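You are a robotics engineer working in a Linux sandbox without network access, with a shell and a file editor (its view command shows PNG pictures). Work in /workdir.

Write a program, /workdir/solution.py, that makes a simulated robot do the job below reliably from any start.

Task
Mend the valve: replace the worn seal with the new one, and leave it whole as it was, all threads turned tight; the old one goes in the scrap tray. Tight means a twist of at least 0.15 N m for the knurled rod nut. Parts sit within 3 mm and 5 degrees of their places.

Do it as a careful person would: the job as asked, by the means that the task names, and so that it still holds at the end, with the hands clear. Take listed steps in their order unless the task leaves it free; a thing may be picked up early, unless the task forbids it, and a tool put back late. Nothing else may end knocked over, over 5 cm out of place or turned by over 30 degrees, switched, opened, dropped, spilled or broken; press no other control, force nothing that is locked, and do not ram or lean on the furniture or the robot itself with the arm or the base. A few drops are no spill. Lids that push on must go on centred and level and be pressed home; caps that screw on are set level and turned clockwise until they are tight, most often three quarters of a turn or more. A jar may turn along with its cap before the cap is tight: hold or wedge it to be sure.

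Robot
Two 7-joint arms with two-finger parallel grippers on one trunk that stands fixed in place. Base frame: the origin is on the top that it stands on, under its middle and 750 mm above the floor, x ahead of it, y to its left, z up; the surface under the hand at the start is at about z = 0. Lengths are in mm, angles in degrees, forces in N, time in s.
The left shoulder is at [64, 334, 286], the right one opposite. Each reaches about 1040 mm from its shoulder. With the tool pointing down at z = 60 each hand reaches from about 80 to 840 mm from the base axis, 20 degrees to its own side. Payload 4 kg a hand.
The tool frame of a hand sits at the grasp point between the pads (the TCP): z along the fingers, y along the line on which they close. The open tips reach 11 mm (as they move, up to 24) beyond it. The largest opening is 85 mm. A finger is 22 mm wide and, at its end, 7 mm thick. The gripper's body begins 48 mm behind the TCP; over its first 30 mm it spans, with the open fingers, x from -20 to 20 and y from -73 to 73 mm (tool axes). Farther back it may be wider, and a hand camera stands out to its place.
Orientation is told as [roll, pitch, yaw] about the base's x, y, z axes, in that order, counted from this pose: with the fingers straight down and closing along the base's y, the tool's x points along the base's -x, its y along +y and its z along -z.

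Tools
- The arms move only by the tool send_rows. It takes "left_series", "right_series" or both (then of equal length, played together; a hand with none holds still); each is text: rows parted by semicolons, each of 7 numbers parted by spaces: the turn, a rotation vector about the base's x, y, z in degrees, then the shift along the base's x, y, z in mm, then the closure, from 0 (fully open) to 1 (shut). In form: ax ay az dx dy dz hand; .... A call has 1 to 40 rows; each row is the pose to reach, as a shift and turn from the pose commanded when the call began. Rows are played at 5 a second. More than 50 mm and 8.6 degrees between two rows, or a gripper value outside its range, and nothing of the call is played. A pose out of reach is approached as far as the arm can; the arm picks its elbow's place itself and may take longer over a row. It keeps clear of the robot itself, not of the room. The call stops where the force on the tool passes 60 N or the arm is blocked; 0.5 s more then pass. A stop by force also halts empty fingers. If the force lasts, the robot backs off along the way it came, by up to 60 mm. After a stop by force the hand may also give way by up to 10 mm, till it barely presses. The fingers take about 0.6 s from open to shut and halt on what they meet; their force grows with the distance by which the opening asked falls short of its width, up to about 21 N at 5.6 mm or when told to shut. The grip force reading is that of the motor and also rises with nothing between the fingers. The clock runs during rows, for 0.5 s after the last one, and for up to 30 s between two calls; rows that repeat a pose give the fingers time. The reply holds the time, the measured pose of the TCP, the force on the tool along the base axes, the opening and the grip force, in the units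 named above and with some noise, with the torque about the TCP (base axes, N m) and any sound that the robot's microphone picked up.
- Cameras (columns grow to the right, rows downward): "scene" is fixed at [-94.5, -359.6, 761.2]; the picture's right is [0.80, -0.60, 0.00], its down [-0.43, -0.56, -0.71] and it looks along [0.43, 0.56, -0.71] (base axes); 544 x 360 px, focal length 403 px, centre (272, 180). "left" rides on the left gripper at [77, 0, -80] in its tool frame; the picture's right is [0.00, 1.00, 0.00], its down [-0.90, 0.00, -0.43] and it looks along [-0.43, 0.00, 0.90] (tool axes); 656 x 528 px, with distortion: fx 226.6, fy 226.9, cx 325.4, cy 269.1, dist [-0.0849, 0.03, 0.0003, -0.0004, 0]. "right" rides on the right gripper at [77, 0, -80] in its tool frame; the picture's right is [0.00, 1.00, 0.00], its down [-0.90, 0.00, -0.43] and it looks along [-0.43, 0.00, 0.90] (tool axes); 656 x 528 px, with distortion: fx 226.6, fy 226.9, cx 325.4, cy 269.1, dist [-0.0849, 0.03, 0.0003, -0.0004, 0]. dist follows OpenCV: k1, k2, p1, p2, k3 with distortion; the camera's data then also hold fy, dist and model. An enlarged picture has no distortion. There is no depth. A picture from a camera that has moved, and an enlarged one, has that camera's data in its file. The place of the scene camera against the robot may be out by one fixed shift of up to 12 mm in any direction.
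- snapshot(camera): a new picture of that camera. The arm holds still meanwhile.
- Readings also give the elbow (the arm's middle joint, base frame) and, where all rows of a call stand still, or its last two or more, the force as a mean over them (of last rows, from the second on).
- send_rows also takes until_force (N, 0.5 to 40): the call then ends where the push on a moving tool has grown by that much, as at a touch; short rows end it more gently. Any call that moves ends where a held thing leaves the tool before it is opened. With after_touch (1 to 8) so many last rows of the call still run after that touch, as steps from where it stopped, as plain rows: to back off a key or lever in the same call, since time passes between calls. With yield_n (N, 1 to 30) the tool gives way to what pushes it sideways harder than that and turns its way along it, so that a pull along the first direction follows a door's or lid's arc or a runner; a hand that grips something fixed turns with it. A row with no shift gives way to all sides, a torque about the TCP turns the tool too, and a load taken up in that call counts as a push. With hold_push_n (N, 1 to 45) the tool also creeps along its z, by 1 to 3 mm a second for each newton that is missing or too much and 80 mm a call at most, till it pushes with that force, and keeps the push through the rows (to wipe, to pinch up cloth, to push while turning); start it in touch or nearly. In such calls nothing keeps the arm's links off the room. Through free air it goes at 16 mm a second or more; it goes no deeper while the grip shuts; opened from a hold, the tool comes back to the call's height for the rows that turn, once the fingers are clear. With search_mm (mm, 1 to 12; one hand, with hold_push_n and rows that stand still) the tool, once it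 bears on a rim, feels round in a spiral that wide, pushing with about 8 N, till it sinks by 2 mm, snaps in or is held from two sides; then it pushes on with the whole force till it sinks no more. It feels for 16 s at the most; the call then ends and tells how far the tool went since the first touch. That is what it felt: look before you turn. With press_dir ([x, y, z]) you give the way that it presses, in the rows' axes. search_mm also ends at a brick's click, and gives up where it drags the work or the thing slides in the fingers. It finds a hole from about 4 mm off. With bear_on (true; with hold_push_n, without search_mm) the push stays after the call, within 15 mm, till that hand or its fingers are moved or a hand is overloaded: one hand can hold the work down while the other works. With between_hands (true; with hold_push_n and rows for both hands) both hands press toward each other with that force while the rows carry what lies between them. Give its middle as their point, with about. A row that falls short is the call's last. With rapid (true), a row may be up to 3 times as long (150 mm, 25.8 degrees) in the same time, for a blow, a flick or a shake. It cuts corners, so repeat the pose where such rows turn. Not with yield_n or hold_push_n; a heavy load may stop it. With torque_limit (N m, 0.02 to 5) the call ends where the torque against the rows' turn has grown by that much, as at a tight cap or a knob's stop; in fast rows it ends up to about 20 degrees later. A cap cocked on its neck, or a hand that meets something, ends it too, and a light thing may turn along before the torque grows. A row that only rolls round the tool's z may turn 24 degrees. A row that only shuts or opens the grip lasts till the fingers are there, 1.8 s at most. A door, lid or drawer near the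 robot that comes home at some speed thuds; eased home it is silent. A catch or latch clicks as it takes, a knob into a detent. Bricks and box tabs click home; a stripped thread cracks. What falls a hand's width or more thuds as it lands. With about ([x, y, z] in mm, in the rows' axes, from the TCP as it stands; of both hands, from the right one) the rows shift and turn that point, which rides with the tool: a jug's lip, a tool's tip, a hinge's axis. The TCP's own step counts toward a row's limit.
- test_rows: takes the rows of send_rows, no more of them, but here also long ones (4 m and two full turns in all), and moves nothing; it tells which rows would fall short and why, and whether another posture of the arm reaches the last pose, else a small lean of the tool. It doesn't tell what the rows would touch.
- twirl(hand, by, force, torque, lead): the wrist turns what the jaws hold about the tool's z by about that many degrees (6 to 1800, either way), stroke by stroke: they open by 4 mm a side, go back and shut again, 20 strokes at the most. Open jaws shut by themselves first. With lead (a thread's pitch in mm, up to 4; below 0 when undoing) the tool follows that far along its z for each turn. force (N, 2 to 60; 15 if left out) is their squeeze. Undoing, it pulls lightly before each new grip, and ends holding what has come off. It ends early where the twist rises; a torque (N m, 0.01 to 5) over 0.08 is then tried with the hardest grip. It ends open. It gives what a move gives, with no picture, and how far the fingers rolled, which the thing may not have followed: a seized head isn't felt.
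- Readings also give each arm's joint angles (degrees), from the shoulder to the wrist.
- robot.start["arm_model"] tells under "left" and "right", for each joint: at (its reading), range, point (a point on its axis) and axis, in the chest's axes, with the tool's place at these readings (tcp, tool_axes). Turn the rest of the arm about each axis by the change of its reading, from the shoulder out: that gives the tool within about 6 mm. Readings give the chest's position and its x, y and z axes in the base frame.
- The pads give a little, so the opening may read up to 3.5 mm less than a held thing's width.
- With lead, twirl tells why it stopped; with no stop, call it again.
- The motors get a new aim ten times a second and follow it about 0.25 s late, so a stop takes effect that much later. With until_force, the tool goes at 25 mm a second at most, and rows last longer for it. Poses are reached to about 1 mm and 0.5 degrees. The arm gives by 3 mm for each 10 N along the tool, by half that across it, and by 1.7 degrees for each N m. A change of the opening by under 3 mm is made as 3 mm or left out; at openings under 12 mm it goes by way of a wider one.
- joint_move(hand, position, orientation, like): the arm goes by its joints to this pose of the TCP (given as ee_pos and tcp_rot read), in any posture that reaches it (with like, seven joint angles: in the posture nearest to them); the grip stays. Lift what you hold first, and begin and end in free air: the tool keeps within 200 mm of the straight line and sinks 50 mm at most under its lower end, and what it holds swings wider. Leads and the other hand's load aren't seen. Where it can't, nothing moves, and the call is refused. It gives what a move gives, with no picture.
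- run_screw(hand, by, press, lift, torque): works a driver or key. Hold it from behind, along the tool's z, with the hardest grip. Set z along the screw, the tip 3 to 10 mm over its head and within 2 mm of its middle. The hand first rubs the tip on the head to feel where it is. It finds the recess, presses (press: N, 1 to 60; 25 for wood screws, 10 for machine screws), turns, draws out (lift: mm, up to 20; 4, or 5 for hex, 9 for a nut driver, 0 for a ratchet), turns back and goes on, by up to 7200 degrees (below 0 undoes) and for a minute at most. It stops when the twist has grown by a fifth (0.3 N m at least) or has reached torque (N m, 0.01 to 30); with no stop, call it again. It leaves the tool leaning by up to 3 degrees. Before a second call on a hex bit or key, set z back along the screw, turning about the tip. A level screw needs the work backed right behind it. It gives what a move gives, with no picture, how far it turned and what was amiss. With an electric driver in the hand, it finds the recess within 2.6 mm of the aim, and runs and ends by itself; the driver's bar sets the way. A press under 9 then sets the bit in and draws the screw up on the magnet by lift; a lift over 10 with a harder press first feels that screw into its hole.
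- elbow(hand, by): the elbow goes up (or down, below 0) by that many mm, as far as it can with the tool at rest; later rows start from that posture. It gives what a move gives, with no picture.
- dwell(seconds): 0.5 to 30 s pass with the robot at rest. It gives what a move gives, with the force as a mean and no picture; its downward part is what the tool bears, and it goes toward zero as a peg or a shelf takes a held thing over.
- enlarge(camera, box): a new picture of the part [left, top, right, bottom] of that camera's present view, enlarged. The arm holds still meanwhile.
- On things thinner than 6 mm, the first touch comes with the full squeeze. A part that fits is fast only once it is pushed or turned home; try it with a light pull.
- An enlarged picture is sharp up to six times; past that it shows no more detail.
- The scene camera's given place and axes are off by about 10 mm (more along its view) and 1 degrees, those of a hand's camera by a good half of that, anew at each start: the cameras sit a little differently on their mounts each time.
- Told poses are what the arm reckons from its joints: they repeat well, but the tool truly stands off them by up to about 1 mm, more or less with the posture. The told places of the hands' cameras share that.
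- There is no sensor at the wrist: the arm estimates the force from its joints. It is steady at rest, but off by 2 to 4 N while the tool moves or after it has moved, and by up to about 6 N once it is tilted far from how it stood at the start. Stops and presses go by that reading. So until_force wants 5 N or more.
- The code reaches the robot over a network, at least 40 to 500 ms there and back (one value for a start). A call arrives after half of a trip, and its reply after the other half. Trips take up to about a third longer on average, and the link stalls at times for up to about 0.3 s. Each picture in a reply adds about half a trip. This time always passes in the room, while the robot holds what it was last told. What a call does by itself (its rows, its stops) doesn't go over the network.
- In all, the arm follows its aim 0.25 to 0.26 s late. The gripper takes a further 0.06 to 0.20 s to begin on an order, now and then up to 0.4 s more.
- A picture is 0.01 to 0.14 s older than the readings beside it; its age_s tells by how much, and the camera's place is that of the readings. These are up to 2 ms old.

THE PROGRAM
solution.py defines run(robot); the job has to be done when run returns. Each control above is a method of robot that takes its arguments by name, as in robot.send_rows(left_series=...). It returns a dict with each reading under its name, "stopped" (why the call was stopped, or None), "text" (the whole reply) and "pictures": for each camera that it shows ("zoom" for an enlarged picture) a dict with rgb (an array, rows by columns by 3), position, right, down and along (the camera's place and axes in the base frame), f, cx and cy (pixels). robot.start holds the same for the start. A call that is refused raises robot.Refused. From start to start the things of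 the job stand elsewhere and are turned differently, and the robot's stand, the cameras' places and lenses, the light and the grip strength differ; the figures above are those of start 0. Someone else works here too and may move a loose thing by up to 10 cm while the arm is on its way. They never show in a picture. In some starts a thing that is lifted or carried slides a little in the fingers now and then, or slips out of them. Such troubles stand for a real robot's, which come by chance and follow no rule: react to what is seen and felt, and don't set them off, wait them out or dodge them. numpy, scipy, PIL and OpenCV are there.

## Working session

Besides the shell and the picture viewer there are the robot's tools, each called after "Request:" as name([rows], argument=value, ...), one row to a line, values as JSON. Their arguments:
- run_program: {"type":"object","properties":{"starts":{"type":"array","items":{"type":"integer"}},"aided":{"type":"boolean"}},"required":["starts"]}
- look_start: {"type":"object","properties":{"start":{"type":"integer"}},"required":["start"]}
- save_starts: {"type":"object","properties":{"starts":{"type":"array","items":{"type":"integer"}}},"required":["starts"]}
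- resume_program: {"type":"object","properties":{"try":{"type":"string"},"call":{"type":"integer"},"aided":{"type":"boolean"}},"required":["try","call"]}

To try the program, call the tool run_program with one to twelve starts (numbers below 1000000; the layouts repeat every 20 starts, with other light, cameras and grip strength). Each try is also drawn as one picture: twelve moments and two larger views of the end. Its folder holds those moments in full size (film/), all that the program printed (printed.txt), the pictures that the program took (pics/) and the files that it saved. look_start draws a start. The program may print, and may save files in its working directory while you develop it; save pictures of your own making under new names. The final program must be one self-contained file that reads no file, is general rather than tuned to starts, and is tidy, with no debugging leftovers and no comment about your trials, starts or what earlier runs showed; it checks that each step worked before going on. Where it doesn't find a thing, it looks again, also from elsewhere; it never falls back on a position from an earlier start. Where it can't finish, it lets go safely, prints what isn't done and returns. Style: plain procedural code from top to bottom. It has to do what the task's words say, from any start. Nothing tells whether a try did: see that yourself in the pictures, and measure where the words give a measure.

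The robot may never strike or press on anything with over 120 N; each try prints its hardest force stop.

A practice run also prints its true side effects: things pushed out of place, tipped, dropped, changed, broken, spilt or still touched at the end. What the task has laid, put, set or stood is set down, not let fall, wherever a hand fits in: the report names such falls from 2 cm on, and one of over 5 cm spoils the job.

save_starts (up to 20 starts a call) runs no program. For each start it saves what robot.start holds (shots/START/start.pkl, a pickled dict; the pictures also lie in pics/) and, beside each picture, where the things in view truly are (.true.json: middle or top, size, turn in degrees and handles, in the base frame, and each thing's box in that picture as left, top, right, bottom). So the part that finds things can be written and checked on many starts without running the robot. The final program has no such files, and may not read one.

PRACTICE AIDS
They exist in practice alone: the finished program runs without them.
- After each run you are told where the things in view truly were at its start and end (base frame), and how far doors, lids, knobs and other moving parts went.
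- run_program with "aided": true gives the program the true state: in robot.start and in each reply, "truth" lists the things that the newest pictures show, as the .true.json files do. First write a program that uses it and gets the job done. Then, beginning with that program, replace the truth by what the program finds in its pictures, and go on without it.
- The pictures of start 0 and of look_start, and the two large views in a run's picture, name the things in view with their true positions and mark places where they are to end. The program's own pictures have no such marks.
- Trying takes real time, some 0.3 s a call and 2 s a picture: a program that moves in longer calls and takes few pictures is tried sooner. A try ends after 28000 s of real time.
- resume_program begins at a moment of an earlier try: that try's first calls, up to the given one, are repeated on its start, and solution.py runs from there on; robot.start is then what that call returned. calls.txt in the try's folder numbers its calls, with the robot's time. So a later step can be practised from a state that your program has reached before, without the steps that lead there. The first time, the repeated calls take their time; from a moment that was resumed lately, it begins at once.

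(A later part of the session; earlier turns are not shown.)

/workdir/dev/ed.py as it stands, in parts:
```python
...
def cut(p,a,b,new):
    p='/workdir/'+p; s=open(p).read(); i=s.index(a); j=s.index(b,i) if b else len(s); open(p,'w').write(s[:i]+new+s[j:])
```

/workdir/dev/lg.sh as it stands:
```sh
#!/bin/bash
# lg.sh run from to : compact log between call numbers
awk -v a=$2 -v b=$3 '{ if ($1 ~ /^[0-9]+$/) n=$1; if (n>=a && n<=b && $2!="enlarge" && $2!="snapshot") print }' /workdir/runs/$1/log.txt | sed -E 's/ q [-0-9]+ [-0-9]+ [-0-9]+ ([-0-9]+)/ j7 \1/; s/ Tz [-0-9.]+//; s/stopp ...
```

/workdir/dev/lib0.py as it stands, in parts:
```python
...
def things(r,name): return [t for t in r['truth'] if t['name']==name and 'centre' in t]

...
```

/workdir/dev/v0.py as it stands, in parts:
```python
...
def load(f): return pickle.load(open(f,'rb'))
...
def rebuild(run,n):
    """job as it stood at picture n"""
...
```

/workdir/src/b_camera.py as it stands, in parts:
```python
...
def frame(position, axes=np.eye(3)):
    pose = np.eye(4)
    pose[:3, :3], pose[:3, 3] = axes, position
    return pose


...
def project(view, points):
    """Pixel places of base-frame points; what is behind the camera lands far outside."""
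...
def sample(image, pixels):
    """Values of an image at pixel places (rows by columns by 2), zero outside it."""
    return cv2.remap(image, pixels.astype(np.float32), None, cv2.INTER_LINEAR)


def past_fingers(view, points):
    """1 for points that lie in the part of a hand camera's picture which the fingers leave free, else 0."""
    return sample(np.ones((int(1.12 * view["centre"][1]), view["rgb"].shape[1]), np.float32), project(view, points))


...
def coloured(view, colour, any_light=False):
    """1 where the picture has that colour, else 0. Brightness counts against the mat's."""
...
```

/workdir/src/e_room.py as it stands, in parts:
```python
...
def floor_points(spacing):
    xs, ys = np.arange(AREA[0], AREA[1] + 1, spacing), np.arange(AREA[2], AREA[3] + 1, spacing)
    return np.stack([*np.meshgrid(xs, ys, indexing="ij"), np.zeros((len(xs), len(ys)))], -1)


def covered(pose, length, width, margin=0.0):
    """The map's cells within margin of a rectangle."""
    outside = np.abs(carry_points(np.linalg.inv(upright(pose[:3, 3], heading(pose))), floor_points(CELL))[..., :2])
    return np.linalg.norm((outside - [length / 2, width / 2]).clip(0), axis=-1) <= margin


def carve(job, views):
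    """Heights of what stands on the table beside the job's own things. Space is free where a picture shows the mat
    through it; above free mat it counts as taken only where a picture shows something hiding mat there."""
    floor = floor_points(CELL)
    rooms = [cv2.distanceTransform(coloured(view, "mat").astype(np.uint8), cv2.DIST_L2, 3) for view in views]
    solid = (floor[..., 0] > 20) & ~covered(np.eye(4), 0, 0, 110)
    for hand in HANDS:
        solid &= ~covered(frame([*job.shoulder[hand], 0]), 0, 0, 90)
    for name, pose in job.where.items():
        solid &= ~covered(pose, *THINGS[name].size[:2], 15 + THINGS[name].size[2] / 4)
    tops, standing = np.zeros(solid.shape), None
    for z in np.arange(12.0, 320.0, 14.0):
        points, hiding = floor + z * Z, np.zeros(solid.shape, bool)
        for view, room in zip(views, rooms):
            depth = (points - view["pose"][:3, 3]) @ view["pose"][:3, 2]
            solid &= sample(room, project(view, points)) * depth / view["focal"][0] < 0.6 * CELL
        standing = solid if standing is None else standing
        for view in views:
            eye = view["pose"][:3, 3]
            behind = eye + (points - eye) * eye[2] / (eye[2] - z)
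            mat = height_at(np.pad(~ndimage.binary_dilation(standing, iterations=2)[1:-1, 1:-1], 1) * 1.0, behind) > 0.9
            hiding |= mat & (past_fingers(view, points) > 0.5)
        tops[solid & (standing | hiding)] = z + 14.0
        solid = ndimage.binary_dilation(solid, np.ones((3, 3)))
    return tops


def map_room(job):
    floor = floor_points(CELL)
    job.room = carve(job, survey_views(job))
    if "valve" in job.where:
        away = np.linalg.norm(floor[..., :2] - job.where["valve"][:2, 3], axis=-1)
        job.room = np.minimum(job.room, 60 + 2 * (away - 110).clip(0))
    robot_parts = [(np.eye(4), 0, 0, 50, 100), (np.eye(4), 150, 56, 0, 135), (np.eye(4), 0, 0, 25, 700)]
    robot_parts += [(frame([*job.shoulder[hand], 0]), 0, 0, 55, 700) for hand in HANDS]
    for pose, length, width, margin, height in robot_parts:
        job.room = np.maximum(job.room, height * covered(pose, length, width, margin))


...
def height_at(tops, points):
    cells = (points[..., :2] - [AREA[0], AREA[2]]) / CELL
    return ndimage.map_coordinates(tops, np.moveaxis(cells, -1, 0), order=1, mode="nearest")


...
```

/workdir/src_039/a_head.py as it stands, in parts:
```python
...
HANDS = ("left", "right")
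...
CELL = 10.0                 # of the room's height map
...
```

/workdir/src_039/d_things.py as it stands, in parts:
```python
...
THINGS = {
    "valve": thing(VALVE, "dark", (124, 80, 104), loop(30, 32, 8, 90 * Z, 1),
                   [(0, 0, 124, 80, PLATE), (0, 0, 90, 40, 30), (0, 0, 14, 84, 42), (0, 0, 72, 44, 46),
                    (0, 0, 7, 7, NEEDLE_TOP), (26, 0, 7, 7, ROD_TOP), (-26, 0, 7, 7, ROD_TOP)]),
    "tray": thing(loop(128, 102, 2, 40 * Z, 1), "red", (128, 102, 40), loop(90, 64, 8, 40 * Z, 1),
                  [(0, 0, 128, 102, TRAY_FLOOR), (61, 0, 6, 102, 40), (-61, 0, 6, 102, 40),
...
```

```bash
cd /workdir; cat > /tmp/old_rooms.py <<'P'
exec(open('/workdir/dev/v0.py').read())
import os
runs=[r.split('/')[-1] for r in sorted(glob.glob('/workdir/runs/038_*')) if os.path.exists(r+'/log.txt')][:4]
out={r:rebuild(r,96).room for r in runs}
pickle.dump(out,open(sys.argv[1],'wb'))
P
python3 /tmp/old_rooms.py /tmp/r_old.pkl
python3 - <<'P'
exec(open('/workdir/dev/ed.py').read())
cut('src/e_room.py','def carve(job, views):','def map_room(job):','''def opaque(views, points):
    """Tells for a layer of points over the map's cells whether no picture shows the mat through them."""
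    taken = True
    for view in views:
        if "open" not in view:
            view["open"] = cv2.distanceTransform(coloured(view, "mat").astype(np.uint8), cv2.DIST_L2, 3)
        depth = (points - view["pose"][:3, 3]) @ view["pose"][:3, 2]
        taken &= sample(view["open"], project(view, points)) * depth / view["focal"][0] < 0.6 * CELL
    return taken


def before_mat(view, points, mat):
    """Tells for points whether the camera sees them in front of cells that are known to be mat."""
    eye = view["pose"][:3, 3]
    behind = eye + (points - eye) * eye[2] / (eye[2] - points[..., 2:])
    return (height_at(mat, behind) > 0.9) & (past_fingers(view, points) > 0.5)


def carve(job, views):
    """Heights of what stands on the table beside the job's own things. Space is free where a picture shows the mat
    through it; above free mat it counts as taken only where a picture shows something hiding mat there."""
    floor = floor_points(CELL)
    solid = (floor[..., 0] > 20) & ~covered(np.eye(4), 0, 0, 110)
    for hand in HANDS:
        solid &= ~covered(frame([*job.shoulder[hand], 0]), 0, 0, 90)
    for name, pose in job.where.items():
        solid &= ~covered(pose, *THINGS[name].size[:2], 15 + THINGS[name].size[2] / 4)
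    tops, standing = np.zeros(solid.shape), solid & opaque(views, floor + 12 * Z)
    mat = np.pad(~ndimage.binary_dilation(standing, iterations=2)[1:-1, 1:-1], 1).astype(float)
    for z in np.arange(12.0, 320.0, 14.0):
        solid &= opaque(views, floor + z * Z)
        hiding = np.any([before_mat(view, floor + z * Z, mat) for view in views], 0)
        tops[solid & (standing | hiding)] = z + 14.0
        solid = ndimage.binary_dilation(solid, np.ones((3, 3)))
    return tops


''')
P
python3 /tmp/old_rooms.py /tmp/r_new.pkl
python3 - <<'P'
import pickle,numpy as np
a=pickle.load(open('/tmp/r_old.pkl','rb'));b=pickle.load(open('/tmp/r_new.pkl','rb'))
for k in a: print(k,np.abs(a[k]-b[k]).max())
P
./build.sh; python3 dev/lint.py | grep -v "shadow\|unused local"; awk 'length>120' src/*.py; ./build.sh hook
```

```text
038_start321 0.0
038_start322 0.0
038_start327 0.0
038_start328 0.0
1497 lines
unused ['NUT', 'NUT_BELOW', 'SEAL', 'run']
long []
1560 lines
```

Request:
run_program(starts=[361,363,380,381,382,383,384,385])

```text
start 361: the program ran to its end; ended at 1198 s after 560 calls; force stops 0; side effects: none; picture: runs/040_start361/film.png
truly, at the start (base frame, mm): new seal middle [148.0, 147.0, 7.0], turned -136.0 degrees; air barrel middle [240.0, 72.0, 60.0], turned -90.0 degrees; brass piston middle [240.0, 72.0, 76.0], turned -90.0 degrees; end cover middle [240.0, 72.0, 82.0], turned -90.0 degrees; knurled rod nut middle [240.0, 98.0, 97.0], turned -90.0 degrees; knurled rod nut middle [240.0, 46.0, 97.0], turned -90.0 degrees; scrap tray top [240.0, -118.0, 4.0], turned -69.0 degrees; valve leaflet middle [443.0, -46.0, 133.0], turned -91.0 degrees; scrap tray middle [240.0, -118.0, 20.0], turned -69.0 degrees
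truly, at the end (base frame, mm): new seal middle [240.0, 72.0, 49.0], turned -61.0 degrees; air barrel middle [240.0, 72.0, 60.0], turned -90.0 degrees; brass piston middle [240.0, 72.0, 76.0], turned -83.0 degrees; end cover middle [240.0, 72.0, 82.0], turned -90.0 degrees; knurled rod nut middle [240.0, 98.0, 97.0], turned 105.0 degrees; knurled rod nut middle [240.0, 46.0, 97.0], turned 106.0 degrees; worn seal middle [242.0, -117.0, 11.0], turned -164.0 degrees; scrap tray top [240.0, -118.0, 4.0], turned -69.0 degrees
[call 409] [call 416] [call 418] Mishap: the first nut got a twist of only 0.12 N m.
The valve is mended, its nuts are tight and the worn seal is in the scrap tray.
END calls 560 t 1197.6 main right

start 363: the program ran to its end; ended at 1231 s after 552 calls; force stops 0; side effects: none; picture: runs/040_start363/film.png
truly, at the start (base frame, mm): new seal middle [75.0, 95.0, 7.0], turned -88.0 degrees; air barrel middle [190.0, 72.0, 60.0], turned -90.0 degrees; brass piston middle [190.0, 72.0, 76.0], turned -90.0 degrees; end cover middle [190.0, 72.0, 82.0], turned -90.0 degrees; knurled rod nut middle [190.0, 98.0, 97.0], turned -90.0 degrees; knurled rod nut middle [190.0, 46.0, 97.0], turned -90.0 degrees; scrap tray top [182.0, -119.0, 4.0], turned -89.0 degrees; valve leaflet middle [463.0, -19.0, 133.0], turned -91.0 degrees; parts box middle [640.0, 542.0, 23.0], turned -97.0 degrees; scrap tray middle [182.0, -119.0, 20.0], turned -89.0 degrees
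truly, at the end (base frame, mm): new seal middle [190.0, 72.0, 49.0], turned -147.0 degrees; air barrel middle [190.0, 72.0, 60.0], turned -90.0 degrees; brass piston middle [190.0, 72.0, 76.0], turned -92.0 degrees; end cover middle [190.0, 72.0, 82.0], turned -90.0 degrees; knurled rod nut middle [190.0, 98.0, 97.0], turned -102.0 degrees; knurled rod nut middle [190.0, 46.0, 97.0], turned 128.0 degrees; worn seal middle [185.0, -120.0, 11.0], turned 2.0 degrees; scrap tray top [182.0, -119.0, 4.0], turned -89.0 degrees; supply carton middle [615.0, -408.0, 55.0], turned -87.0 degrees
[call 301] Mishap: the barrel is not between the fingers.
The valve is mended, its nuts are tight and the worn seal is in the scrap tray.
END calls 552 t 1230.5 main left

start 380: the program ran to its end; ended at 1164 s after 508 calls; force stops 0; side effects: none; picture: runs/040_start380/film.png
truly, at the start (base frame, mm): new seal middle [262.0, 207.0, 7.0], turned 9.0 degrees; air barrel middle [240.0, 72.0, 60.0], turned -90.0 degrees; brass piston middle [240.0, 72.0, 76.0], turned -90.0 degrees; end cover middle [240.0, 72.0, 82.0], turned -90.0 degrees; knurled rod nut middle [240.0, 98.0, 97.0], turned -90.0 degrees; knurled rod nut middle [240.0, 46.0, 97.0], turned -90.0 degrees; scrap tray top [279.0, -92.0, 4.0], turned -66.0 degrees; valve leaflet middle [507.0, 203.0, 133.0], turned -100.0 degrees; scrap tray middle [279.0, -92.0, 20.0], turned -66.0 degrees; parts box middle [690.0, 542.0, 23.0], turned -97.0 degrees
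truly, at the end (base frame, mm): new seal middle [240.0, 72.0, 49.0], turned 24.0 degrees; air barrel middle [240.0, 72.0, 60.0], turned -90.0 degrees; brass piston middle [240.0, 72.0, 76.0], turned -90.0 degrees; end cover middle [240.0, 72.0, 82.0], turned -90.0 degrees; knurled rod nut middle [240.0, 98.0, 97.0], turned 117.0 degrees; knurled rod nut middle [240.0, 46.0, 97.0], turned -139.0 degrees; worn seal middle [281.0, -90.0, 11.0], turned -156.0 degrees; scrap tray top [279.0, -92.0, 4.0], turned -66.0 degrees
The valve is mended, its nuts are tight and the worn seal is in the scrap tray.
END calls 508 t 1164.0 main right

start 381: the program ran to its end; ended at 1107 s after 483 calls; force stops 0; side effects: none; picture: runs/040_start381/film.png
truly, at the start (base frame, mm): new seal middle [148.0, 147.0, 7.0], turned -136.0 degrees; air barrel middle [240.0, 72.0, 60.0], turned -90.0 degrees; brass piston middle [240.0, 72.0, 76.0], turned -90.0 degrees; end cover middle [240.0, 72.0, 82.0], turned -90.0 degrees; knurled rod nut middle [240.0, 98.0, 97.0], turned -90.0 degrees; knurled rod nut middle [240.0, 46.0, 97.0], turned -90.0 degrees; scrap tray top [240.0, -118.0, 4.0], turned -69.0 degrees; valve leaflet middle [443.0, -46.0, 133.0], turned -91.0 degrees; scrap tray middle [240.0, -118.0, 20.0], turned -69.0 degrees
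truly, at the end (base frame, mm): new seal middle [240.0, 72.0, 49.0], turned -61.0 degrees; air barrel middle [240.0, 72.0, 60.0], turned -90.0 degrees; brass piston middle [240.0, 72.0, 76.0], turned -90.0 degrees; end cover middle [240.0, 72.0, 82.0], turned -90.0 degrees; knurled rod nut middle [240.0, 98.0, 97.0], turned 127.0 degrees; knurled rod nut middle [240.0, 46.0, 97.0], turned 139.0 degrees; worn seal middle [242.0, -117.0, 11.0], turned -159.0 degrees; scrap tray top [240.0, -118.0, 4.0], turned -69.0 degrees
The valve is mended, its nuts are tight and the worn seal is in the scrap tray.
END calls 483 t 1107.0 main right

start 382: the program ran to its end; ended at 1712 s after 604 calls; force stops 0; side effects: none; picture: runs/040_start382/film.png
truly, at the start (base frame, mm): new seal middle [230.0, -244.0, 7.0], turned -143.0 degrees; air barrel middle [380.0, 13.0, 60.0], turned 45.0 degrees; brass piston middle [380.0, 13.0, 76.0], turned 45.0 degrees; end cover middle [380.0, 13.0, 82.0], turned 45.0 degrees; knurled rod nut middle [362.0, -6.0, 97.0], turned 45.0 degrees; knurled rod nut middle [399.0, 31.0, 97.0], turned 45.0 degrees; scrap tray top [581.0, 204.0, 4.0], turned 45.0 degrees; valve leaflet middle [252.0, 208.0, 133.0], turned 43.0 degrees; scrap tray middle [581.0, 204.0, 20.0], turned 45.0 degrees
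truly, at the end (base frame, mm): air barrel middle [381.0, 13.0, 60.0], turned 45.0 degrees; brass piston middle [381.0, 13.0, 76.0], turned 45.0 degrees; end cover middle [381.0, 13.0, 82.0], turned 45.0 degrees; knurled rod nut middle [362.0, -6.0, 97.0], turned -113.0 degrees; knurled rod nut middle [399.0, 31.0, 97.0], turned -107.0 degrees; worn seal middle [582.0, 203.0, 11.0], turned -46.0 degrees; scrap tray top [581.0, 204.0, 4.0], turned 45.0 degrees; supply carton middle [419.0, 653.0, 55.0], turned 48.0 degrees
[call 241] Mishap: the left hand stopped: stopped in row 7 (left hand): the held thing left the tool; the commanded pose is now the measured one.
The valve is mended, its nuts are tight and the worn seal is in the scrap tray.
END calls 604 t 1712.1 main left

start 383: the program ran to its end; ended at 1231 s after 496 calls; force stops 0; side effects: none; picture: runs/040_start383/film.png
truly, at the start (base frame, mm): new seal middle [75.0, 95.0, 7.0], turned -88.0 degrees; air barrel middle [190.0, 72.0, 60.0], turned -90.0 degrees; brass piston middle [190.0, 72.0, 76.0], turned -90.0 degrees; end cover middle [190.0, 72.0, 82.0], turned -90.0 degrees; knurled rod nut middle [190.0, 98.0, 97.0], turned -90.0 degrees; knurled rod nut middle [190.0, 46.0, 97.0], turned -90.0 degrees; scrap tray top [182.0, -119.0, 4.0], turned -89.0 degrees; valve leaflet middle [463.0, -19.0, 133.0], turned -91.0 degrees; scrap tray middle [182.0, -119.0, 20.0], turned -89.0 degrees
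truly, at the end (base frame, mm): new seal middle [190.0, 72.0, 49.0], turned 62.0 degrees; air barrel middle [190.0, 72.0, 60.0], turned -90.0 degrees; brass piston middle [190.0, 72.0, 76.0], turned -90.0 degrees; end cover middle [190.0, 72.0, 82.0], turned -90.0 degrees; knurled rod nut middle [190.0, 98.0, 97.0], turned 130.0 degrees; knurled rod nut middle [190.0, 46.0, 97.0], turned 126.0 degrees; worn seal middle [183.0, -119.0, 11.0], turned 2.0 degrees; scrap tray top [182.0, -119.0, 4.0], turned -89.0 degrees; supply carton middle [615.0, -408.0, 55.0], turned -87.0 degrees
The valve is mended, its nuts are tight and the worn seal is in the scrap tray.
END calls 496 t 1230.9 main left

start 384: the program ran to its end; ended at 1228 s after 539 calls; force stops 0; side effects: none; picture: runs/040_start384/film.png
truly, at the start (base frame, mm): new seal middle [402.0, 235.0, 7.0], turned 11.0 degrees; air barrel middle [240.0, 22.0, 60.0], turned -90.0 degrees; brass piston middle [240.0, 22.0, 76.0], turned -90.0 degrees; end cover middle [240.0, 22.0, 82.0], turned -90.0 degrees; knurled rod nut middle [240.0, 48.0, 97.0], turned -90.0 degrees; knurled rod nut middle [240.0, -4.0, 97.0], turned -90.0 degrees; scrap tray top [144.0, -194.0, 4.0], turned -62.0 degrees; valve leaflet middle [576.0, -1.0, 133.0], turned -82.0 degrees; scrap tray middle [144.0, -194.0, 20.0], turned -62.0 degrees
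truly, at the end (base frame, mm): air barrel middle [240.0, 22.0, 60.0], turned -90.0 degrees; brass piston middle [240.0, 22.0, 76.0], turned -94.0 degrees; end cover middle [240.0, 22.0, 82.0], turned -90.0 degrees; knurled rod nut middle [240.0, 48.0, 97.0], turned 139.0 degrees; knurled rod nut middle [240.0, -4.0, 97.0], turned 175.0 degrees; worn seal middle [145.0, -194.0, 11.0], turned 28.0 degrees; scrap tray top [144.0, -194.0, 4.0], turned -62.0 degrees
[call 316] Mishap: the cover is not between the fingers.
The valve is mended, its nuts are tight and the worn seal is in the scrap tray.
END calls 539 t 1228.1 main left

start 385: the program ran to its end; ended at 1135 s after 532 calls; force stops 0; side effects: none; picture: runs/040_start385/film.png
truly, at the start (base frame, mm): new seal middle [183.0, -4.0, 7.0], turned 74.0 degrees; air barrel middle [240.0, 122.0, 60.0], turned -90.0 degrees; brass piston middle [240.0, 122.0, 76.0], turned -90.0 degrees; end cover middle [240.0, 122.0, 82.0], turned -90.0 degrees; knurled rod nut middle [240.0, 148.0, 97.0], turned -90.0 degrees; knurled rod nut middle [240.0, 96.0, 97.0], turned -90.0 degrees; scrap tray top [310.0, -143.0, 4.0], turned -85.0 degrees; valve leaflet middle [572.0, 174.0, 133.0], turned -95.0 degrees; scrap tray middle [310.0, -143.0, 20.0], turned -85.0 degrees
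truly, at the end (base frame, mm): new seal middle [240.0, 122.0, 49.0], turned 74.0 degrees; air barrel middle [240.0, 122.0, 60.0], turned -90.0 degrees; brass piston middle [240.0, 122.0, 76.0], turned -91.0 degrees; end cover middle [240.0, 122.0, 82.0], turned -90.0 degrees; knurled rod nut middle [240.0, 148.0, 97.0], turned 108.0 degrees; knurled rod nut middle [240.0, 96.0, 97.0], turned 99.0 degrees; worn seal middle [313.0, -143.0, 11.0], turned -166.0 degrees; scrap tray top [310.0, -143.0, 4.0], turned -85.0 degrees
[call 312] Mishap: the cover is not between the fingers.
The valve is mended, its nuts are tight and the worn seal is in the scrap tray.
END calls 532 t 1135.1 main right
```

```bash
cd /workdir; bash dev/lg.sh 040_start361 400 460 260
```

```text
400 r t839 | 240.3 98.0 116.0 | 0.1 0.2 7.3 F -0.4 0.1 -0.3 w 21.7 20.3 j7 69
401 r t844 | 239.8 97.9 115.9 | -0.1 0.0 126.8 F -0.3 -2.7 0.0 w 21.7 19.8 j7 -137
  fit 239.83 97.90 89.83 y90.0 -> 239.83 97.90 89.87 y90.0 q0.80
  look first nut OK 
403 r t846 | 239.9 98.3 116.1 | -0.1 0.0 126.8 F -0.8 -1.0 -0.3 w 30.7 0.1 j7 -137
>> cinch first nut
404 r t846 | 240.0 97.5 150.3 | -0.2 0.0 126.8 F -1.3 -1.3 -0.3 w 30.7 0.1 j7 -135
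405 r t854 | 239.6 97.6 149.3 | 0.0 0.0 7.1 F -0.4 -0.3 -0.7 w 30.7 0.1 j7 70
  fit 239.83 97.90 93.00 y90.0 -> 239.83 97.90 90.61 y90.0 q0.91
  look first nut OK 
407 r until_=8 t856 | 239.9 98.2 117.0 | 0.0 0.0 7.1 F -0.9 -0.9 -1.1 w 30.7 0.1 j7 68
408 r t857 | 239.9 98.0 117.0 | -0.1 0.0 7.1 F -1.0 -1.3 -1.1 w 21.7 20.1 j7 68
409 r t860 | 238.3 101.1 114.6 | -2.5 -1.3 -48.4 F -1.9 -2.2 -0.6 w 22.0 19.6 j7 20 STOP8: the held thing left the tool; the commanded pose is now the measured one
!! MISHAP the right hand stopped: STOP8: the held thing left the tool; the commanded pose is now the measured one
410 r t861 | 238.7 101.3 114.5 | -2.5 -1.3 -48.4 F -0.5 -1.6 -0.8 w 30.7 0.2 j7 20
>> cinch first nut
411 r t863 | 238.5 101.3 150.1 | -2.5 -1.3 -48.4 F -1.0 -1.5 -0.9 w 30.7 0.0 j7 22
412 r t865 | 240.1 97.7 149.8 | -0.3 -0.1 7.2 F 0.2 -1.0 -0.4 w 30.7 0.1 j7 70
  fit 239.83 97.90 93.00 y90.0 -> 239.83 97.90 90.44 y90.0 q0.91
  look first nut OK 
414 r until_=8 t867 | 240.0 97.8 117.4 | -0.3 -0.1 7.1 F 0.5 -1.1 -0.1 w 30.7 0.0 j7 68
415 r t869 | 240.0 98.1 117.6 | -0.3 -0.2 7.1 F 0.2 -1.0 0.3 w 22.0 19.7 j7 68
416 r t871 | 237.3 102.1 114.7 | -2.6 -0.9 -48.0 F -1.0 -2.3 0.6 w 22.0 19.7 j7 20 STOP8: the held thing left the tool; the commanded pose is now the measured one
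!! MISHAP the right hand stopped: STOP8: the held thing left the tool; the commanded pose is now the measured one
417 r t873 | 237.2 102.1 114.6 | -2.7 -0.9 -48.0 F -0.3 -0.8 0.2 w 30.7 0.1 j7 20
418 r t874 | 238.0 102.0 149.7 | -2.6 -0.9 -48.0 F -0.6 -1.1 -0.1 w 30.7 0.2 j7 22
!! MISHAP the first nut got a twist of only 0.12 N m
>> recover
>> free_hands
419 l t875 | 370.3 499.7 399.9 | 0.1 -0.1 -151.1 F -0.4 -0.5 0.7 w 85.2 0.0 j7 0
420 r t877 | 237.0 102.2 400.4 | -2.6 -0.8 -47.9 F -0.9 -0.5 -0.4 w 30.7 0.0 j7 35
421 r t878 | 237.2 102.3 399.9 | -2.7 -0.9 -48.0 F -0.9 -0.5 -0.3 w 30.7 0.1 j7 35
422 join r t882 | 369.5 -500.4 400.0 | -0.1 0.1 151.2 F -0.8 -0.2 0.6 w 30.7 0.0 j7 -0
>> put_on first nut
423 r t888 | 239.5 98.3 399.9 | 0.1 0.0 -90.0 F -0.7 -0.7 -0.9 w 30.7 0.1 j7 9
424 r t890 | 239.5 97.6 150.0 | 0.0 0.1 -90.1 F -1.2 -0.6 0.6 w 30.7 0.2 j7 1
  fit 239.83 97.90 93.00 y90.0 -> 239.83 97.90 90.27 y90.0 q0.85
  look first nut OK 
>> tighten first nut
426 r t892 | 239.5 97.6 150.0 | 0.0 0.1 -90.1 F -1.2 -0.8 0.7 w 30.7 0.0 j7 1
427 r t895 | 239.8 97.8 149.9 | 0.2 -0.2 7.0 F -1.5 -0.8 0.3 w 30.7 0.1 j7 82
  fit 239.83 97.90 93.00 y90.0 -> 239.83 97.90 90.65 y90.0 q0.93
  look first nut OK 
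429 r until_=8 t897 | 239.5 98.2 117.5 | 0.1 -0.1 7.1 F -1.5 -1.0 0.6 w 30.7 0.1 j7 80
430 r t899 | 239.6 97.9 117.6 | 0.0 -0.1 7.1 F -1.4 -1.9 0.6 w 22.0 19.6 j7 80
431 r t904 | 240.0 97.6 116.8 | 0.1 -0.1 127.2 F -1.7 -1.3 -0.9 w 21.7 19.7 j7 -117
  fit 239.83 97.90 90.65 y90.0 -> 239.83 97.90 89.74 y90.0 q0.79
  look first nut OK 
433 r t905 | 240.0 97.6 116.8 | 0.1 -0.1 127.2 F -1.6 -0.9 -0.9 w 30.7 0.0 j7 -117
434 r t910 | 240.2 97.7 116.8 | 0.2 0.1 7.4 F -0.9 -0.6 0.0 w 30.7 0.0 j7 81
435 r t911 | 240.1 97.8 116.8 | 0.2 0.1 7.4 F -1.2 0.3 -0.2 w 22.0 19.7 j7 81
436 r t916 | 240.0 97.5 116.9 | 0.1 -0.1 127.3 F -1.4 -0.9 0.0 w 21.7 19.4 j7 -117
  fit 239.83 97.90 89.74 y90.0 -> 239.83 97.90 89.69 y90.0 q0.79
  look first nut OK 
438 r t918 | 240.1 97.5 116.9 | 0.1 -0.1 127.3 F -1.0 -0.6 0.0 w 30.7 0.1 j7 -118
439 r t923 | 239.8 97.9 116.8 | -0.1 -0.1 7.3 F -1.0 -0.4 -0.3 w 30.7 0.0 j7 80
440 r t924 | 239.7 97.8 116.9 | -0.1 -0.1 7.3 F -1.2 -0.8 0.0 w 22.0 19.8 j7 80
441 r t929 | 240.0 97.5 116.7 | -0.2 -0.2 127.5 F -1.4 -1.8 -0.9 w 21.7 19.3 j7 -117
  fit 239.83 97.90 89.69 y90.0 -> 239.83 97.90 89.66 y90.0 q0.79
  look first nut OK 
443 r t931 | 240.0 97.5 116.7 | -0.2 -0.2 127.0 F -1.0 -1.7 -0.4 w 30.7 0.1 j7 -117
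>> cinch first nut
444 r t932 | 240.2 97.5 150.2 | -0.2 -0.2 127.0 F -0.8 -0.4 -1.2 w 30.7 0.1 j7 -117
445 r t939 | 239.7 97.8 149.9 | 0.2 0.0 7.3 F 0.4 -0.4 0.8 w 30.7 0.0 j7 84
  fit 239.83 97.90 93.00 y90.0 -> 239.83 97.90 90.30 y90.0 q0.94
  look first nut OK 
447 r until_=8 t941 | 240.0 97.7 117.0 | 0.2 0.0 7.2 F 0.2 -0.8 -0.1 w 30.7 0.1 j7 82
448 r t942 | 240.1 97.8 117.1 | 0.2 0.0 7.2 F 0.5 -0.6 -0.1 w 22.0 19.8 j7 82
449 r t945 | 239.4 100.0 114.4 | -2.7 -1.6 -48.2 F -16.7 -30.6 4.1 w 21.7 19.9 j7 37
450 r t947 | 241.5 100.3 114.8 | -1.6 -0.7 -111.3 F -28.9 1.1 -4.0 w 21.7 19.8 j7 -14
451 r t949 | 240.7 96.7 119.5 | -2.4 -0.2 -175.8 F -12.1 29.4 -7.2 w 21.7 20.4 j7 -67
452 r t951 | 240.0 97.3 120.7 | -0.1 0.0 127.4 F -1.0 -5.7 7.1 w 22.0 19.8 j7 -116
453 r t953 | 240.0 97.3 120.7 | -0.1 0.0 127.4 F -0.4 -1.4 -1.0 w 30.4 0.1 j7 -116
>> cinch first nut
454 r t954 | 239.5 97.5 150.6 | -0.1 0.0 127.4 F -0.2 -0.3 -0.9 w 30.7 0.0 j7 -116
455 r t961 | 240.5 98.1 149.9 | -0.1 -0.1 7.3 F -1.1 -0.4 -0.3 w 30.7 0.1 j7 86
  fit 239.83 97.90 93.00 y90.0 -> 239.83 97.90 91.19 y90.0 q0.90
  look first nut OK 
457 r until_=8 t963 | 239.6 98.1 117.7 | -0.1 -0.1 7.2 F -1.0 -0.6 0.6 w 30.4 0.0 j7 84
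458 r t964 | 239.7 97.8 117.8 | -0.1 -0.1 7.2 F -1.0 -2.2 0.8 w 21.7 19.8 j7 84
459 r t966 | 240.3 99.3 115.0 | -2.9 -1.6 -48.0 F -16.5 -30.4 2.4 w 22.0 20.1 j7 39
460 r t969 | 241.4 99.7 114.7 | -1.6 -0.8 -111.4 F -27.9 0.1 -0.3 w 21.7 19.2 j7 -12
```

```bash
cd /workdir; cat dev/hook.py; cat dev/lg.sh; bash dev/lg.sh 040_start382 236 345 200
```

```text
# ======== development logging
import pickle as _pk, traceback as _tb, time as _time
_L = dict(n=0, log=None, truth={}, job=None)
def _f(v, n=1): return ' '.join('%.*f' % (n, x) for x in np.ravel(v))
def _log(*a):
    if _L['log'] is None: _L['log'] = open('log.txt', 'w')
    _L['log'].write(' '.join(str(x) for x in a) + '\n'); _L['log'].flush()
def _pose(P): return 'None' if P is None else '%s y%.1f t%.1f' % (_f(P[:3, 3], 2), heading(P), np.degrees(np.arccos(np.clip(P[2, 2], -1, 1))))
_ask = ask
def ask(job, control, **kw):
    _L['job'] = job
    r = _ask(job, control, **kw); _L['n'] += 1; N = job.now
    if control == 'test_rows': _log(_L['n'], 'test', r['text'][:300].replace('\n', ' ')); return r
    if control in ('snapshot', 'enlarge'):
        pic = r['pictures']['zoom' if control == 'enlarge' else kw['camera']]
        T = [(t['name'], t['centre'], t['yaw'], t['tilt']) for t in r.get('truth', []) if 'centre' in t]
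        _L['T'] = T
        d = dict(pic); d['rgb'] = cv2.imencode('.jpg', pic['rgb'][..., ::-1], [1, 93])[1]
        _pk.dump({'pic': d, 'hand': kw['camera'], 'mount': job.mount[kw['camera']], 'gain': job.gain[kw['camera']], 'truth': T, 'pose': measured(job, kw['camera']), 'where': dict(job.where), 'held': job.held, 'grip': job.grip}, open('p%04d.pkl' % _L['n'], 'wb'))
        _log(_L['n'], control, kw['camera'])
    else:
        h = kw.get('hand') or ('right' if 'right_series' in kw else 'left')
        _L['hand'] = h
        extra = [l for l in r['text'].split('\n') if not l.startswith(('left_', 'right_', 'chest', 'time_s', 'left joints', 'right joints'))]
        _log(_L['n'], control[:4], h[0], *['%s=%s' % (k[:6], v) for k, v in kw.items() if 'series' not in k and control != 'joint_move'], 't%.0f' % N['time_s'], '|', _f(N[h + '_ee_pos']), '|', _f(N[h + '_tcp_rot']), 'F', _f(N[h + '_wrist_force']), 'Tz', N[h + '_torque'][2], 'w', N[h + '_gripper_width'], N[h + '_grip_force'], 'q', _f(N[h + '_joint angles'][0:7:2], 0), *[e[:170] for e in extra])
    return r
_fit = fit_shape
def fit_shape(view, shape, pose, *a, **k):
    P, q = _fit(view, shape, pose, *a, **k); _log('     fit', _pose(pose), '->', _pose(P), 'q%.2f' % q); return P, q
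_look = look
def look(job, hand, name, *a, **k):
    P = _look(job, hand, name, *a, **k)
    key = name.split()[-1] if 'seal' not in name else name
    _log('     look', name, 'OK' if P is not None else 'NONE', [t[1:] for t in _L['T'] if key in t[0]] or ''); return P
def _trace(fn, loud):
    def g(job, *a, **k):
        txt = ' '.join([fn.__name__] + [x for x in a if isinstance(x, str)])
        _log('>>', txt)
        if loud: print('%d t%.0f %s;' % (_L['n'], job.now['time_s'], txt), end=' ')
        r = fn(job, *a, **k)
        if fn.__name__ == 'calibrate': _log('   mount', _f(job.mount[a[0]][:3, 3], 2), 'valve', _pose(job.where['valve']))
        if fn.__name__ == 'examine': _log('     seen at', _f(a[1], 0), ':', _f(carry_points(r[0], THINGS[a[0]].size[2] / 2 * Z), 0), 'tilt %.0f s%.2f' % (np.degrees(np.arccos(np.clip(r[0][2, 2], -1, 1))), r[1]), [(_f(t[1], 0), round(t[3])) for t in _L['T'] if (a[0].split()[-1] if 'seal' not in a[0] else a[0]) in t[0]])
        if fn.__name__ == 'find' and a[0] in job.lost: _log('## SEEN', a[0], _f(carry_points(np.linalg.inv(job.where['valve']) @ r, THINGS[a[0]].size[2] / 2 * Z), 0), 't%.0f' % np.degrees(np.arccos(np.clip(r[2, 2], -1, 1))))
        if fn.__name__ == 'take_up': _log('## TOOK', job.holder[0] if job.held else 'MISS', 'w%.0f' % job.now[_L['hand'] + '_gripper_width'], 'lean%.0f' % np.degrees(np.arcsin(-job.aim[_L['hand']][2, 0])))
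        if fn.__name__ == 'check_grip': _log('   grip', _pose(job.grip))
        return r
    g.__name__ = fn.__name__
    return g
for _n in ('find', 'calibrate', 'survey', 'pick', 'park', 'take_hold', 'check_grip', 'cinch', 'lower_into', 'unscrew', 'take_off', 'scrap', 'put_on', 'tighten', 'start_nut', 'insert', 'draw_off', 'recover', 'free_hands', 'examine', 'take_up', 'lay_down', 'in_seat', 'put_right'):
    if _n in globals(): globals()[_n] = _trace(globals()[_n], False)
_init = Mishap.__init__
def _minit(self, *a):
    _init(self, *a); _log('!! MISHAP', *a); print('[call %d]' % _L['n'], end=' ')
Mishap.__init__ = _minit
FAILURES = (Mishap,)
_run = run
def run(robot):
    try: _run(robot)
    except Exception as e:
        _log(_tb.format_exc()); print('EXC', repr(e)[:200])
    print('END calls', _L['n'], 't', _L['job'].now['time_s'], 'main', _L['job'].main)
#!/bin/bash
# lg.sh run from to : compact log between call numbers
awk -v a=$2 -v b=$3 '{ if ($1 ~ /^[0-9]+$/) n=$1; if (n>=a && n<=b && $2!="enlarge" && $2!="snapshot") print }' /workdir/runs/$1/log.txt | sed -E 's/ q [-0-9]+ [-0-9]+ [-0-9]+ ([-0-9]+)/ j7 \1/; s/ Tz [-0-9.]+//; s/stopped in row ([0-9]+) \([a-z]+ hand\)/STOP\1/; s/send //; s/ t0.0//g; s/^ +/  /' | cut -c1-${4:-150}
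236 l t623 | 380.9 12.9 150.2 | 0.2 0.0 -135.1 F -0.5 -1.1 2.2 w 60.0 0.0 j7 -74
  fit 380.78 13.18 49.00 y45.0 -> 380.78 13.18 46.02 y45.0 q0.92
  look barrel OK 
238 l until_=8 t628 | 381.0 13.6 77.9 | 0.2 -0.1 -135.1 F 0.5 -0.6 2.5 w 60.0 0.0 j7 -70
239 l t630 | 381.1 13.4 78.1 | 0.3 0.0 -135.1 F 0.7 -0.9 2.7 w 44.1 28.7 j7 -70
>> take_hold left barrel
240 l until_=40 t635 | 381.3 13.1 151.7 | 0.3 0.0 -135.1 F -1.1 1.4 -1.0 w 44.1 28.4 j7 -73
>> park left
241 l t637 | 466.7 24.4 151.0 | -0.3 0.0 176.8 F -0.5 0.2 0.7 w 0.0 15.7 j7 -26 STOP7: the held thing left the tool; the commanded pose is now the measured one
!! MISHAP the left hand stopped: STOP7: the held thing left the tool; the commanded pose is now the measured one
>> recover
>> free_hands
242 l t638 | 466.7 24.5 150.9 | -0.3 0.0 176.8 F -1.2 0.4 1.6 w 0.0 21.0 j7 -26
243 l t640 | 466.7 24.4 150.9 | -0.3 0.0 176.8 F -1.1 0.6 1.4 w 9.9 0.1 j7 -26
244 l t643 | 466.8 24.9 400.5 | -0.2 0.1 176.8 F -1.9 1.6 1.7 w 9.9 0.1 j7 -29
245 r t645 | 369.5 -499.7 400.2 | -0.1 -0.1 151.3 F 1.4 -0.5 -0.8 w 85.1 0.0 j7 -0
246 l t646 | 466.9 24.7 399.9 | -0.3 0.0 176.8 F -1.8 1.6 1.6 w 9.9 0.2 j7 -29
247 join l t651 | 369.5 499.6 399.8 | 0.1 -0.1 -151.4 F -0.5 0.9 2.0 w 9.9 0.1 j7 1
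>> put_right barrel
>> find barrel
248 l t656 | 466.5 24.8 400.2 | 0.2 -0.1 53.1 F -0.4 0.3 1.4 w 9.9 0.1 j7 78
250 l t660 | 466.0 25.0 400.2 | 0.0 0.0 143.3 F -0.3 -0.9 1.5 w 9.9 0.0 j7 -6
252 l t664 | 466.4 25.1 400.0 | -0.1 0.2 -126.9 F -1.9 -0.9 -0.5 w 9.9 0.1 j7 -90
>> examine barrel
254 l t666 | 466.4 25.1 400.0 | -0.1 0.2 -127.0 F -2.0 -0.8 -0.4 w 9.9 0.1 j7 -90
255 join l t672 | 369.6 500.1 399.9 | 0.1 0.2 -151.1 F 0.6 0.6 3.3 w 9.9 0.0 j7 1
256 r t675 | 472.9 -252.9 400.4 | 0.2 -0.1 -144.4 F 0.5 -1.8 0.9 w 85.1 0.1 j7 19
258 r t700 | 535.9 -219.4 400.5 | -0.1 -0.1 -52.1 F -1.0 -0.8 0.1 w 85.1 0.1 j7 101
259 r t702 | 536.2 -219.4 214.9 | -0.2 -0.1 -52.1 F 0.6 0.2 0.6 w 85.1 0.0 j7 96
  seen at 532 -204 0 : 536 -219 14 tilt 180 s0.95 []
## SEEN barrel -54 -274 14 t180
>> take_up barrel
261 l t717 | 369.9 500.0 399.7 | 0.1 0.2 -151.1 F 0.6 0.6 3.2 w 9.9 0.0 j7 1
262 r t719 | 535.7 -219.3 400.1 | -0.1 -0.1 -52.1 F 0.2 0.2 0.4 w 85.1 0.0 j7 102
263 r t720 | 535.6 -219.2 399.8 | -0.1 -0.1 -52.2 F 0.1 0.2 0.4 w 85.1 0.1 j7 102
264 join r t727 | 370.1 -499.6 400.1 | 0.1 -0.2 151.2 F 0.8 -0.1 0.2 w 85.1 0.1 j7 -0
265 test every row is in reach
266 r t732 | 369.9 -499.7 399.8 | -0.1 0.0 151.3 F 1.0 -0.3 -0.6 w 60.4 0.1 j7 0
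267 r t740 | 527.8 -186.8 400.4 | -0.1 -30.0 -59.8 F -0.9 -1.6 -0.9 w 60.4 0.1 j7 75
268 r t743 | 527.5 -187.5 78.4 | -0.1 -30.0 -59.9 F -1.6 0.1 0.3 w 60.4 0.1 j7 42
269 r until_=8 t747 | 528.0 -187.6 28.0 | -0.1 -30.0 -59.9 F -0.3 -0.2 1.8 w 60.4 0.1 j7 36
270 r t749 | 527.9 -187.9 28.5 | 0.0 -29.9 -59.9 F -0.4 -0.7 1.0 w 45.6 27.5 j7 36
## TOOK r w46 lean-30
>> free_hands
271 r t751 | 527.9 -187.6 28.5 | 0.0 -29.9 -59.9 F -0.3 -0.8 1.1 w 45.6 27.3 j7 36
>> lay_down right
272 r until_=25 t760 | 527.9 -187.2 199.8 | -0.1 -30.0 -59.9 F -0.7 -0.3 -2.4 w 45.6 27.0 j7 55
273 test every row is in reach
274 r t763 | 527.1 -187.6 269.0 | -0.2 -30.0 -59.9 F 0.1 -0.9 -2.6 w 45.6 27.3 j7 63
275 r t772 | 490.3 27.9 269.0 | 0.1 57.0 -115.8 F 0.2 0.3 0.8 w 45.6 27.2 j7 65
276 r t774 | 521.0 19.9 269.3 | -0.8 68.0 -123.6 F 1.1 0.6 0.9 w 45.6 27.3 j7 65
277 r t776 | 520.4 19.8 119.9 | -0.6 67.9 -123.5 F 1.4 0.4 2.7 w 45.6 27.8 j7 72
278 r until_=8 t779 | 519.7 19.9 82.0 | -0.8 67.9 -123.6 F 0.9 -0.2 2.0 w 45.6 27.8 j7 73
279 r until_=7 t781 | 520.0 19.3 80.5 | 0.2 68.1 -122.7 F -0.6 -0.1 2.9 w 45.6 27.6 j7 74 STOP5: the force on the tool changed by as much as was asked; the commanded pose now lies on the row's line, a
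280 r t783 | 519.6 19.8 80.5 | 0.2 68.1 -122.7 F 0.3 1.0 3.4 w 56.2 1.0 j7 74
281 l t784 | 369.9 500.0 399.7 | 0.1 0.2 -151.1 F 0.7 0.8 3.1 w 9.9 0.0 j7 1
282 r t786 | 519.8 20.0 200.1 | 0.3 68.1 -122.6 F 1.5 0.3 2.4 w 56.2 0.1 j7 68
283 r t794 | 505.1 8.4 400.0 | 0.0 0.2 -105.3 F 0.2 0.2 -0.3 w 56.2 0.0 j7 34
284 r t795 | 505.2 8.4 399.9 | 0.0 0.2 -105.3 F 0.4 0.4 -0.3 w 56.2 0.0 j7 34
285 join r t799 | 369.7 -500.4 400.3 | -0.2 0.0 151.2 F 2.5 0.2 0.2 w 56.2 0.1 j7 1
>> find barrel
286 l t805 | 515.3 28.1 400.0 | 0.1 0.2 56.6 F -1.4 0.9 1.8 w 9.9 0.1 j7 81
288 l t809 | 515.4 27.5 400.2 | 0.0 0.0 146.6 F 0.9 0.3 2.1 w 9.9 0.1 j7 -4
290 l t813 | 516.0 28.7 400.3 | 0.3 0.0 -123.4 F 0.4 0.8 0.6 w 9.9 0.0 j7 -88
>> examine barrel
292 l t817 | 447.7 53.2 400.2 | 0.0 0.3 169.3 F -0.2 0.0 2.2 w 9.9 0.1 j7 -28
293 l t819 | 447.8 53.0 399.9 | 0.0 0.3 169.3 F -0.2 0.0 2.1 w 9.9 0.1 j7 -28
295 l t843 | 526.1 41.4 399.7 | 0.2 -0.2 173.1 F -0.9 1.3 1.3 w 9.9 0.2 j7 -27
296 l t846 | 526.1 40.7 149.3 | -0.1 -0.1 173.6 F 0.5 1.1 3.3 w 9.9 0.0 j7 -30
  seen at 524 44 0 : 526 42 35 tilt 90 s0.80 []
## SEEN barrel 123 -83 35 t90
>> take_up barrel
298 l t862 | 525.5 40.9 400.2 | -0.1 0.0 173.6 F -2.1 -0.3 1.0 w 9.9 0.0 j7 -28
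299 r t864 | 369.6 -500.4 400.0 | -0.1 0.0 151.3 F 1.9 0.1 0.2 w 56.2 0.0 j7 1
300 l t865 | 525.7 40.8 399.8 | -0.1 0.0 173.6 F -2.0 -0.3 0.9 w 9.9 0.1 j7 -28
301 join l t869 | 369.5 500.0 400.5 | 0.2 0.1 -151.4 F -1.9 0.8 2.7 w 9.9 0.1 j7 1
302 test every row is in reach
303 r t874 | 369.6 -500.4 400.0 | -0.1 0.0 151.3 F 2.0 0.1 0.3 w 53.2 0.1 j7 1
304 r t882 | 442.9 -28.9 399.4 | -0.2 -14.8 -114.3 F 0.4 -0.3 -1.2 w 53.2 0.1 j7 30
305 r t884 | 529.7 49.4 223.0 | 0.1 -15.1 -113.9 F -0.9 -0.7 0.1 w 53.2 0.0 j7 28
306 r t886 | 529.2 49.7 105.9 | 0.1 -15.2 -113.8 F -0.4 0.1 0.1 w 53.2 0.0 j7 27
307 r until_=8 t890 | 530.0 49.4 56.3 | 0.1 -15.2 -113.8 F -0.3 -0.6 0.2 w 53.2 0.1 j7 27
308 r t892 | 530.1 49.7 56.5 | 0.0 -15.1 -113.8 F 0.0 -0.7 0.2 w 44.1 27.9 j7 27
## TOOK r w44 lean-15
>> free_hands
309 r t893 | 530.0 49.7 56.5 | 0.1 -15.1 -113.8 F 0.2 -0.8 0.0 w 44.1 27.6 j7 27
>> lay_down right
310 test every row is in reach
311 r t896 | 530.1 49.5 103.4 | 0.1 -15.1 -113.8 F 0.3 -0.5 -2.6 w 44.1 27.7 j7 27
312 r t905 | 535.7 -31.3 103.5 | -0.4 57.3 -166.6 F -0.1 1.3 -0.5 w 44.1 27.9 j7 -9
313 r t907 | 530.2 -99.6 103.1 | 0.4 67.9 -173.5 F -1.8 1.0 0.1 w 44.1 27.2 j7 -20
314 r t908 | 529.7 -100.3 80.2 | 0.3 67.8 -173.6 F -0.7 0.4 0.8 w 44.1 28.2 j7 -22
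315 r until_=8 t911 | 529.6 -99.7 42.4 | 0.3 67.8 -173.6 F -1.4 0.8 0.8 w 44.1 27.6 j7 -25
316 r until_=7 t914 | 529.5 -99.8 28.1 | -0.1 68.5 -173.9 F -1.9 -0.5 4.8 w 44.1 28.1 j7 -27
317 r t916 | 530.4 -99.9 27.4 | -0.2 67.8 -174.0 F -1.6 -0.2 1.9 w 53.6 0.0 j7 -26
318 l t917 | 369.8 499.9 400.3 | 0.1 0.1 -151.5 F -2.1 1.0 2.8 w 9.9 0.1 j7 1
319 r t920 | 529.7 -100.4 200.1 | -0.1 67.8 -173.9 F -0.1 0.9 1.2 w 53.6 0.0 j7 -7
320 r t928 | 529.5 -99.9 399.7 | 0.0 0.1 165.0 F 0.2 -1.1 -0.7 w 53.6 0.0 j7 135
321 r t929 | 530.0 -99.8 400.2 | 0.0 0.1 164.9 F 0.4 -1.5 -0.5 w 53.6 0.0 j7 134
322 join r t943 | 369.2 -500.2 400.1 | 0.1 0.1 151.3 F 0.6 0.1 0.2 w 53.6 0.0 j7 1
>> find barrel
323 l t948 | 481.0 -39.8 400.0 | 0.1 0.2 48.9 F 0.8 0.2 0.7 w 9.9 0.1 j7 80
325 l t952 | 481.1 -38.5 400.1 | 0.1 0.0 138.8 F -1.6 0.6 0.7 w 9.9 0.1 j7 -5
327 l t957 | 481.0 -39.2 399.9 | 0.0 -0.1 -131.2 F -0.1 -0.2 1.0 w 9.9 0.0 j7 -91
>> examine barrel
329 l t960 | 462.4 -59.6 400.2 | -0.2 -0.1 160.9 F -0.4 0.3 0.8 w 9.9 0.1 j7 -29
331 l t980 | 483.5 -35.9 400.0 | -0.2 -0.1 164.0 F -0.6 -0.6 2.5 w 9.9 0.0 j7 -29
332 l t983 | 483.2 -36.2 149.5 | 0.1 0.0 164.0 F -0.4 1.9 0.6 w 9.9 0.2 j7 -33
  seen at 552 -96 0 : 553 -97 14 tilt 0 s0.99 []
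## SEEN barrel 44 -200 14 t0
>> take_off barrel
>> scrap worn seal
>> draw_off worn seal
334 l t996 | 483.2 -36.4 149.9 | 0.2 0.0 164.0 F -0.4 1.9 0.6 w 44.1 0.1 j7 -33
335 l t999 | 380.5 13.3 150.1 | 0.0 -0.2 -135.0 F -1.2 -0.9 2.4 w 44.1 0.0 j7 -90
  fit 380.78 13.18 45.00 y45.0 -> 380.78 13.18 42.96 y45.0 q0.85
  look worn seal OK 
337 l until_=8 t1004 | 380.4 13.4 72.8 | -0.1 -0.2 -135.1 F -0.9 0.6 2.4 w 44.1 0.0 j7 -89
338 l t1006 | 380.6 13.2 73.1 | 0.0 -0.2 -135.1 F -0.3 -0.5 2.0 w 28.1 28.2 j7 -89
>> take_hold left worn seal
339 l until_=40 t1011 | 381.0 12.8 148.9 | 0.0 -0.2 -135.1 F -0.3 -0.4 0.2 w 28.1 28.5 j7 -89
340 l t1014 | 581.6 205.3 149.6 | 0.0 0.0 134.8 F -1.0 0.1 1.0 w 28.1 27.9 j7 19
  fit 581.18 204.99 0.00 y44.5 -> 582.31 203.96 0.00 y44.5 q0.85
  look tray OK 
342 l t1017 | 582.2 203.7 149.2 | 0.0 -0.1 134.8 F -0.8 -0.4 1.2 w 28.1 28.4 j7 19
343 l t1018 | 581.8 204.1 82.5 | -0.1 0.0 134.3 F 0.7 0.6 1.4 w 28.1 27.5 j7 18
344 l until_=8 t1021 | 581.9 204.0 47.6 | -0.1 0.0 134.3 F -1.3 0.5 2.0 w 28.1 28.1 j7 16
345 l until_=6 t1024 | 582.1 203.9 35.0 | -0.1 0.0 134.3 F 0.3 0.3 2.4 w 28.1 27.9 j7 16 STOP13: the force on the tool changed by as much as was asked; the commanded pose now lies on the row's line, a
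```

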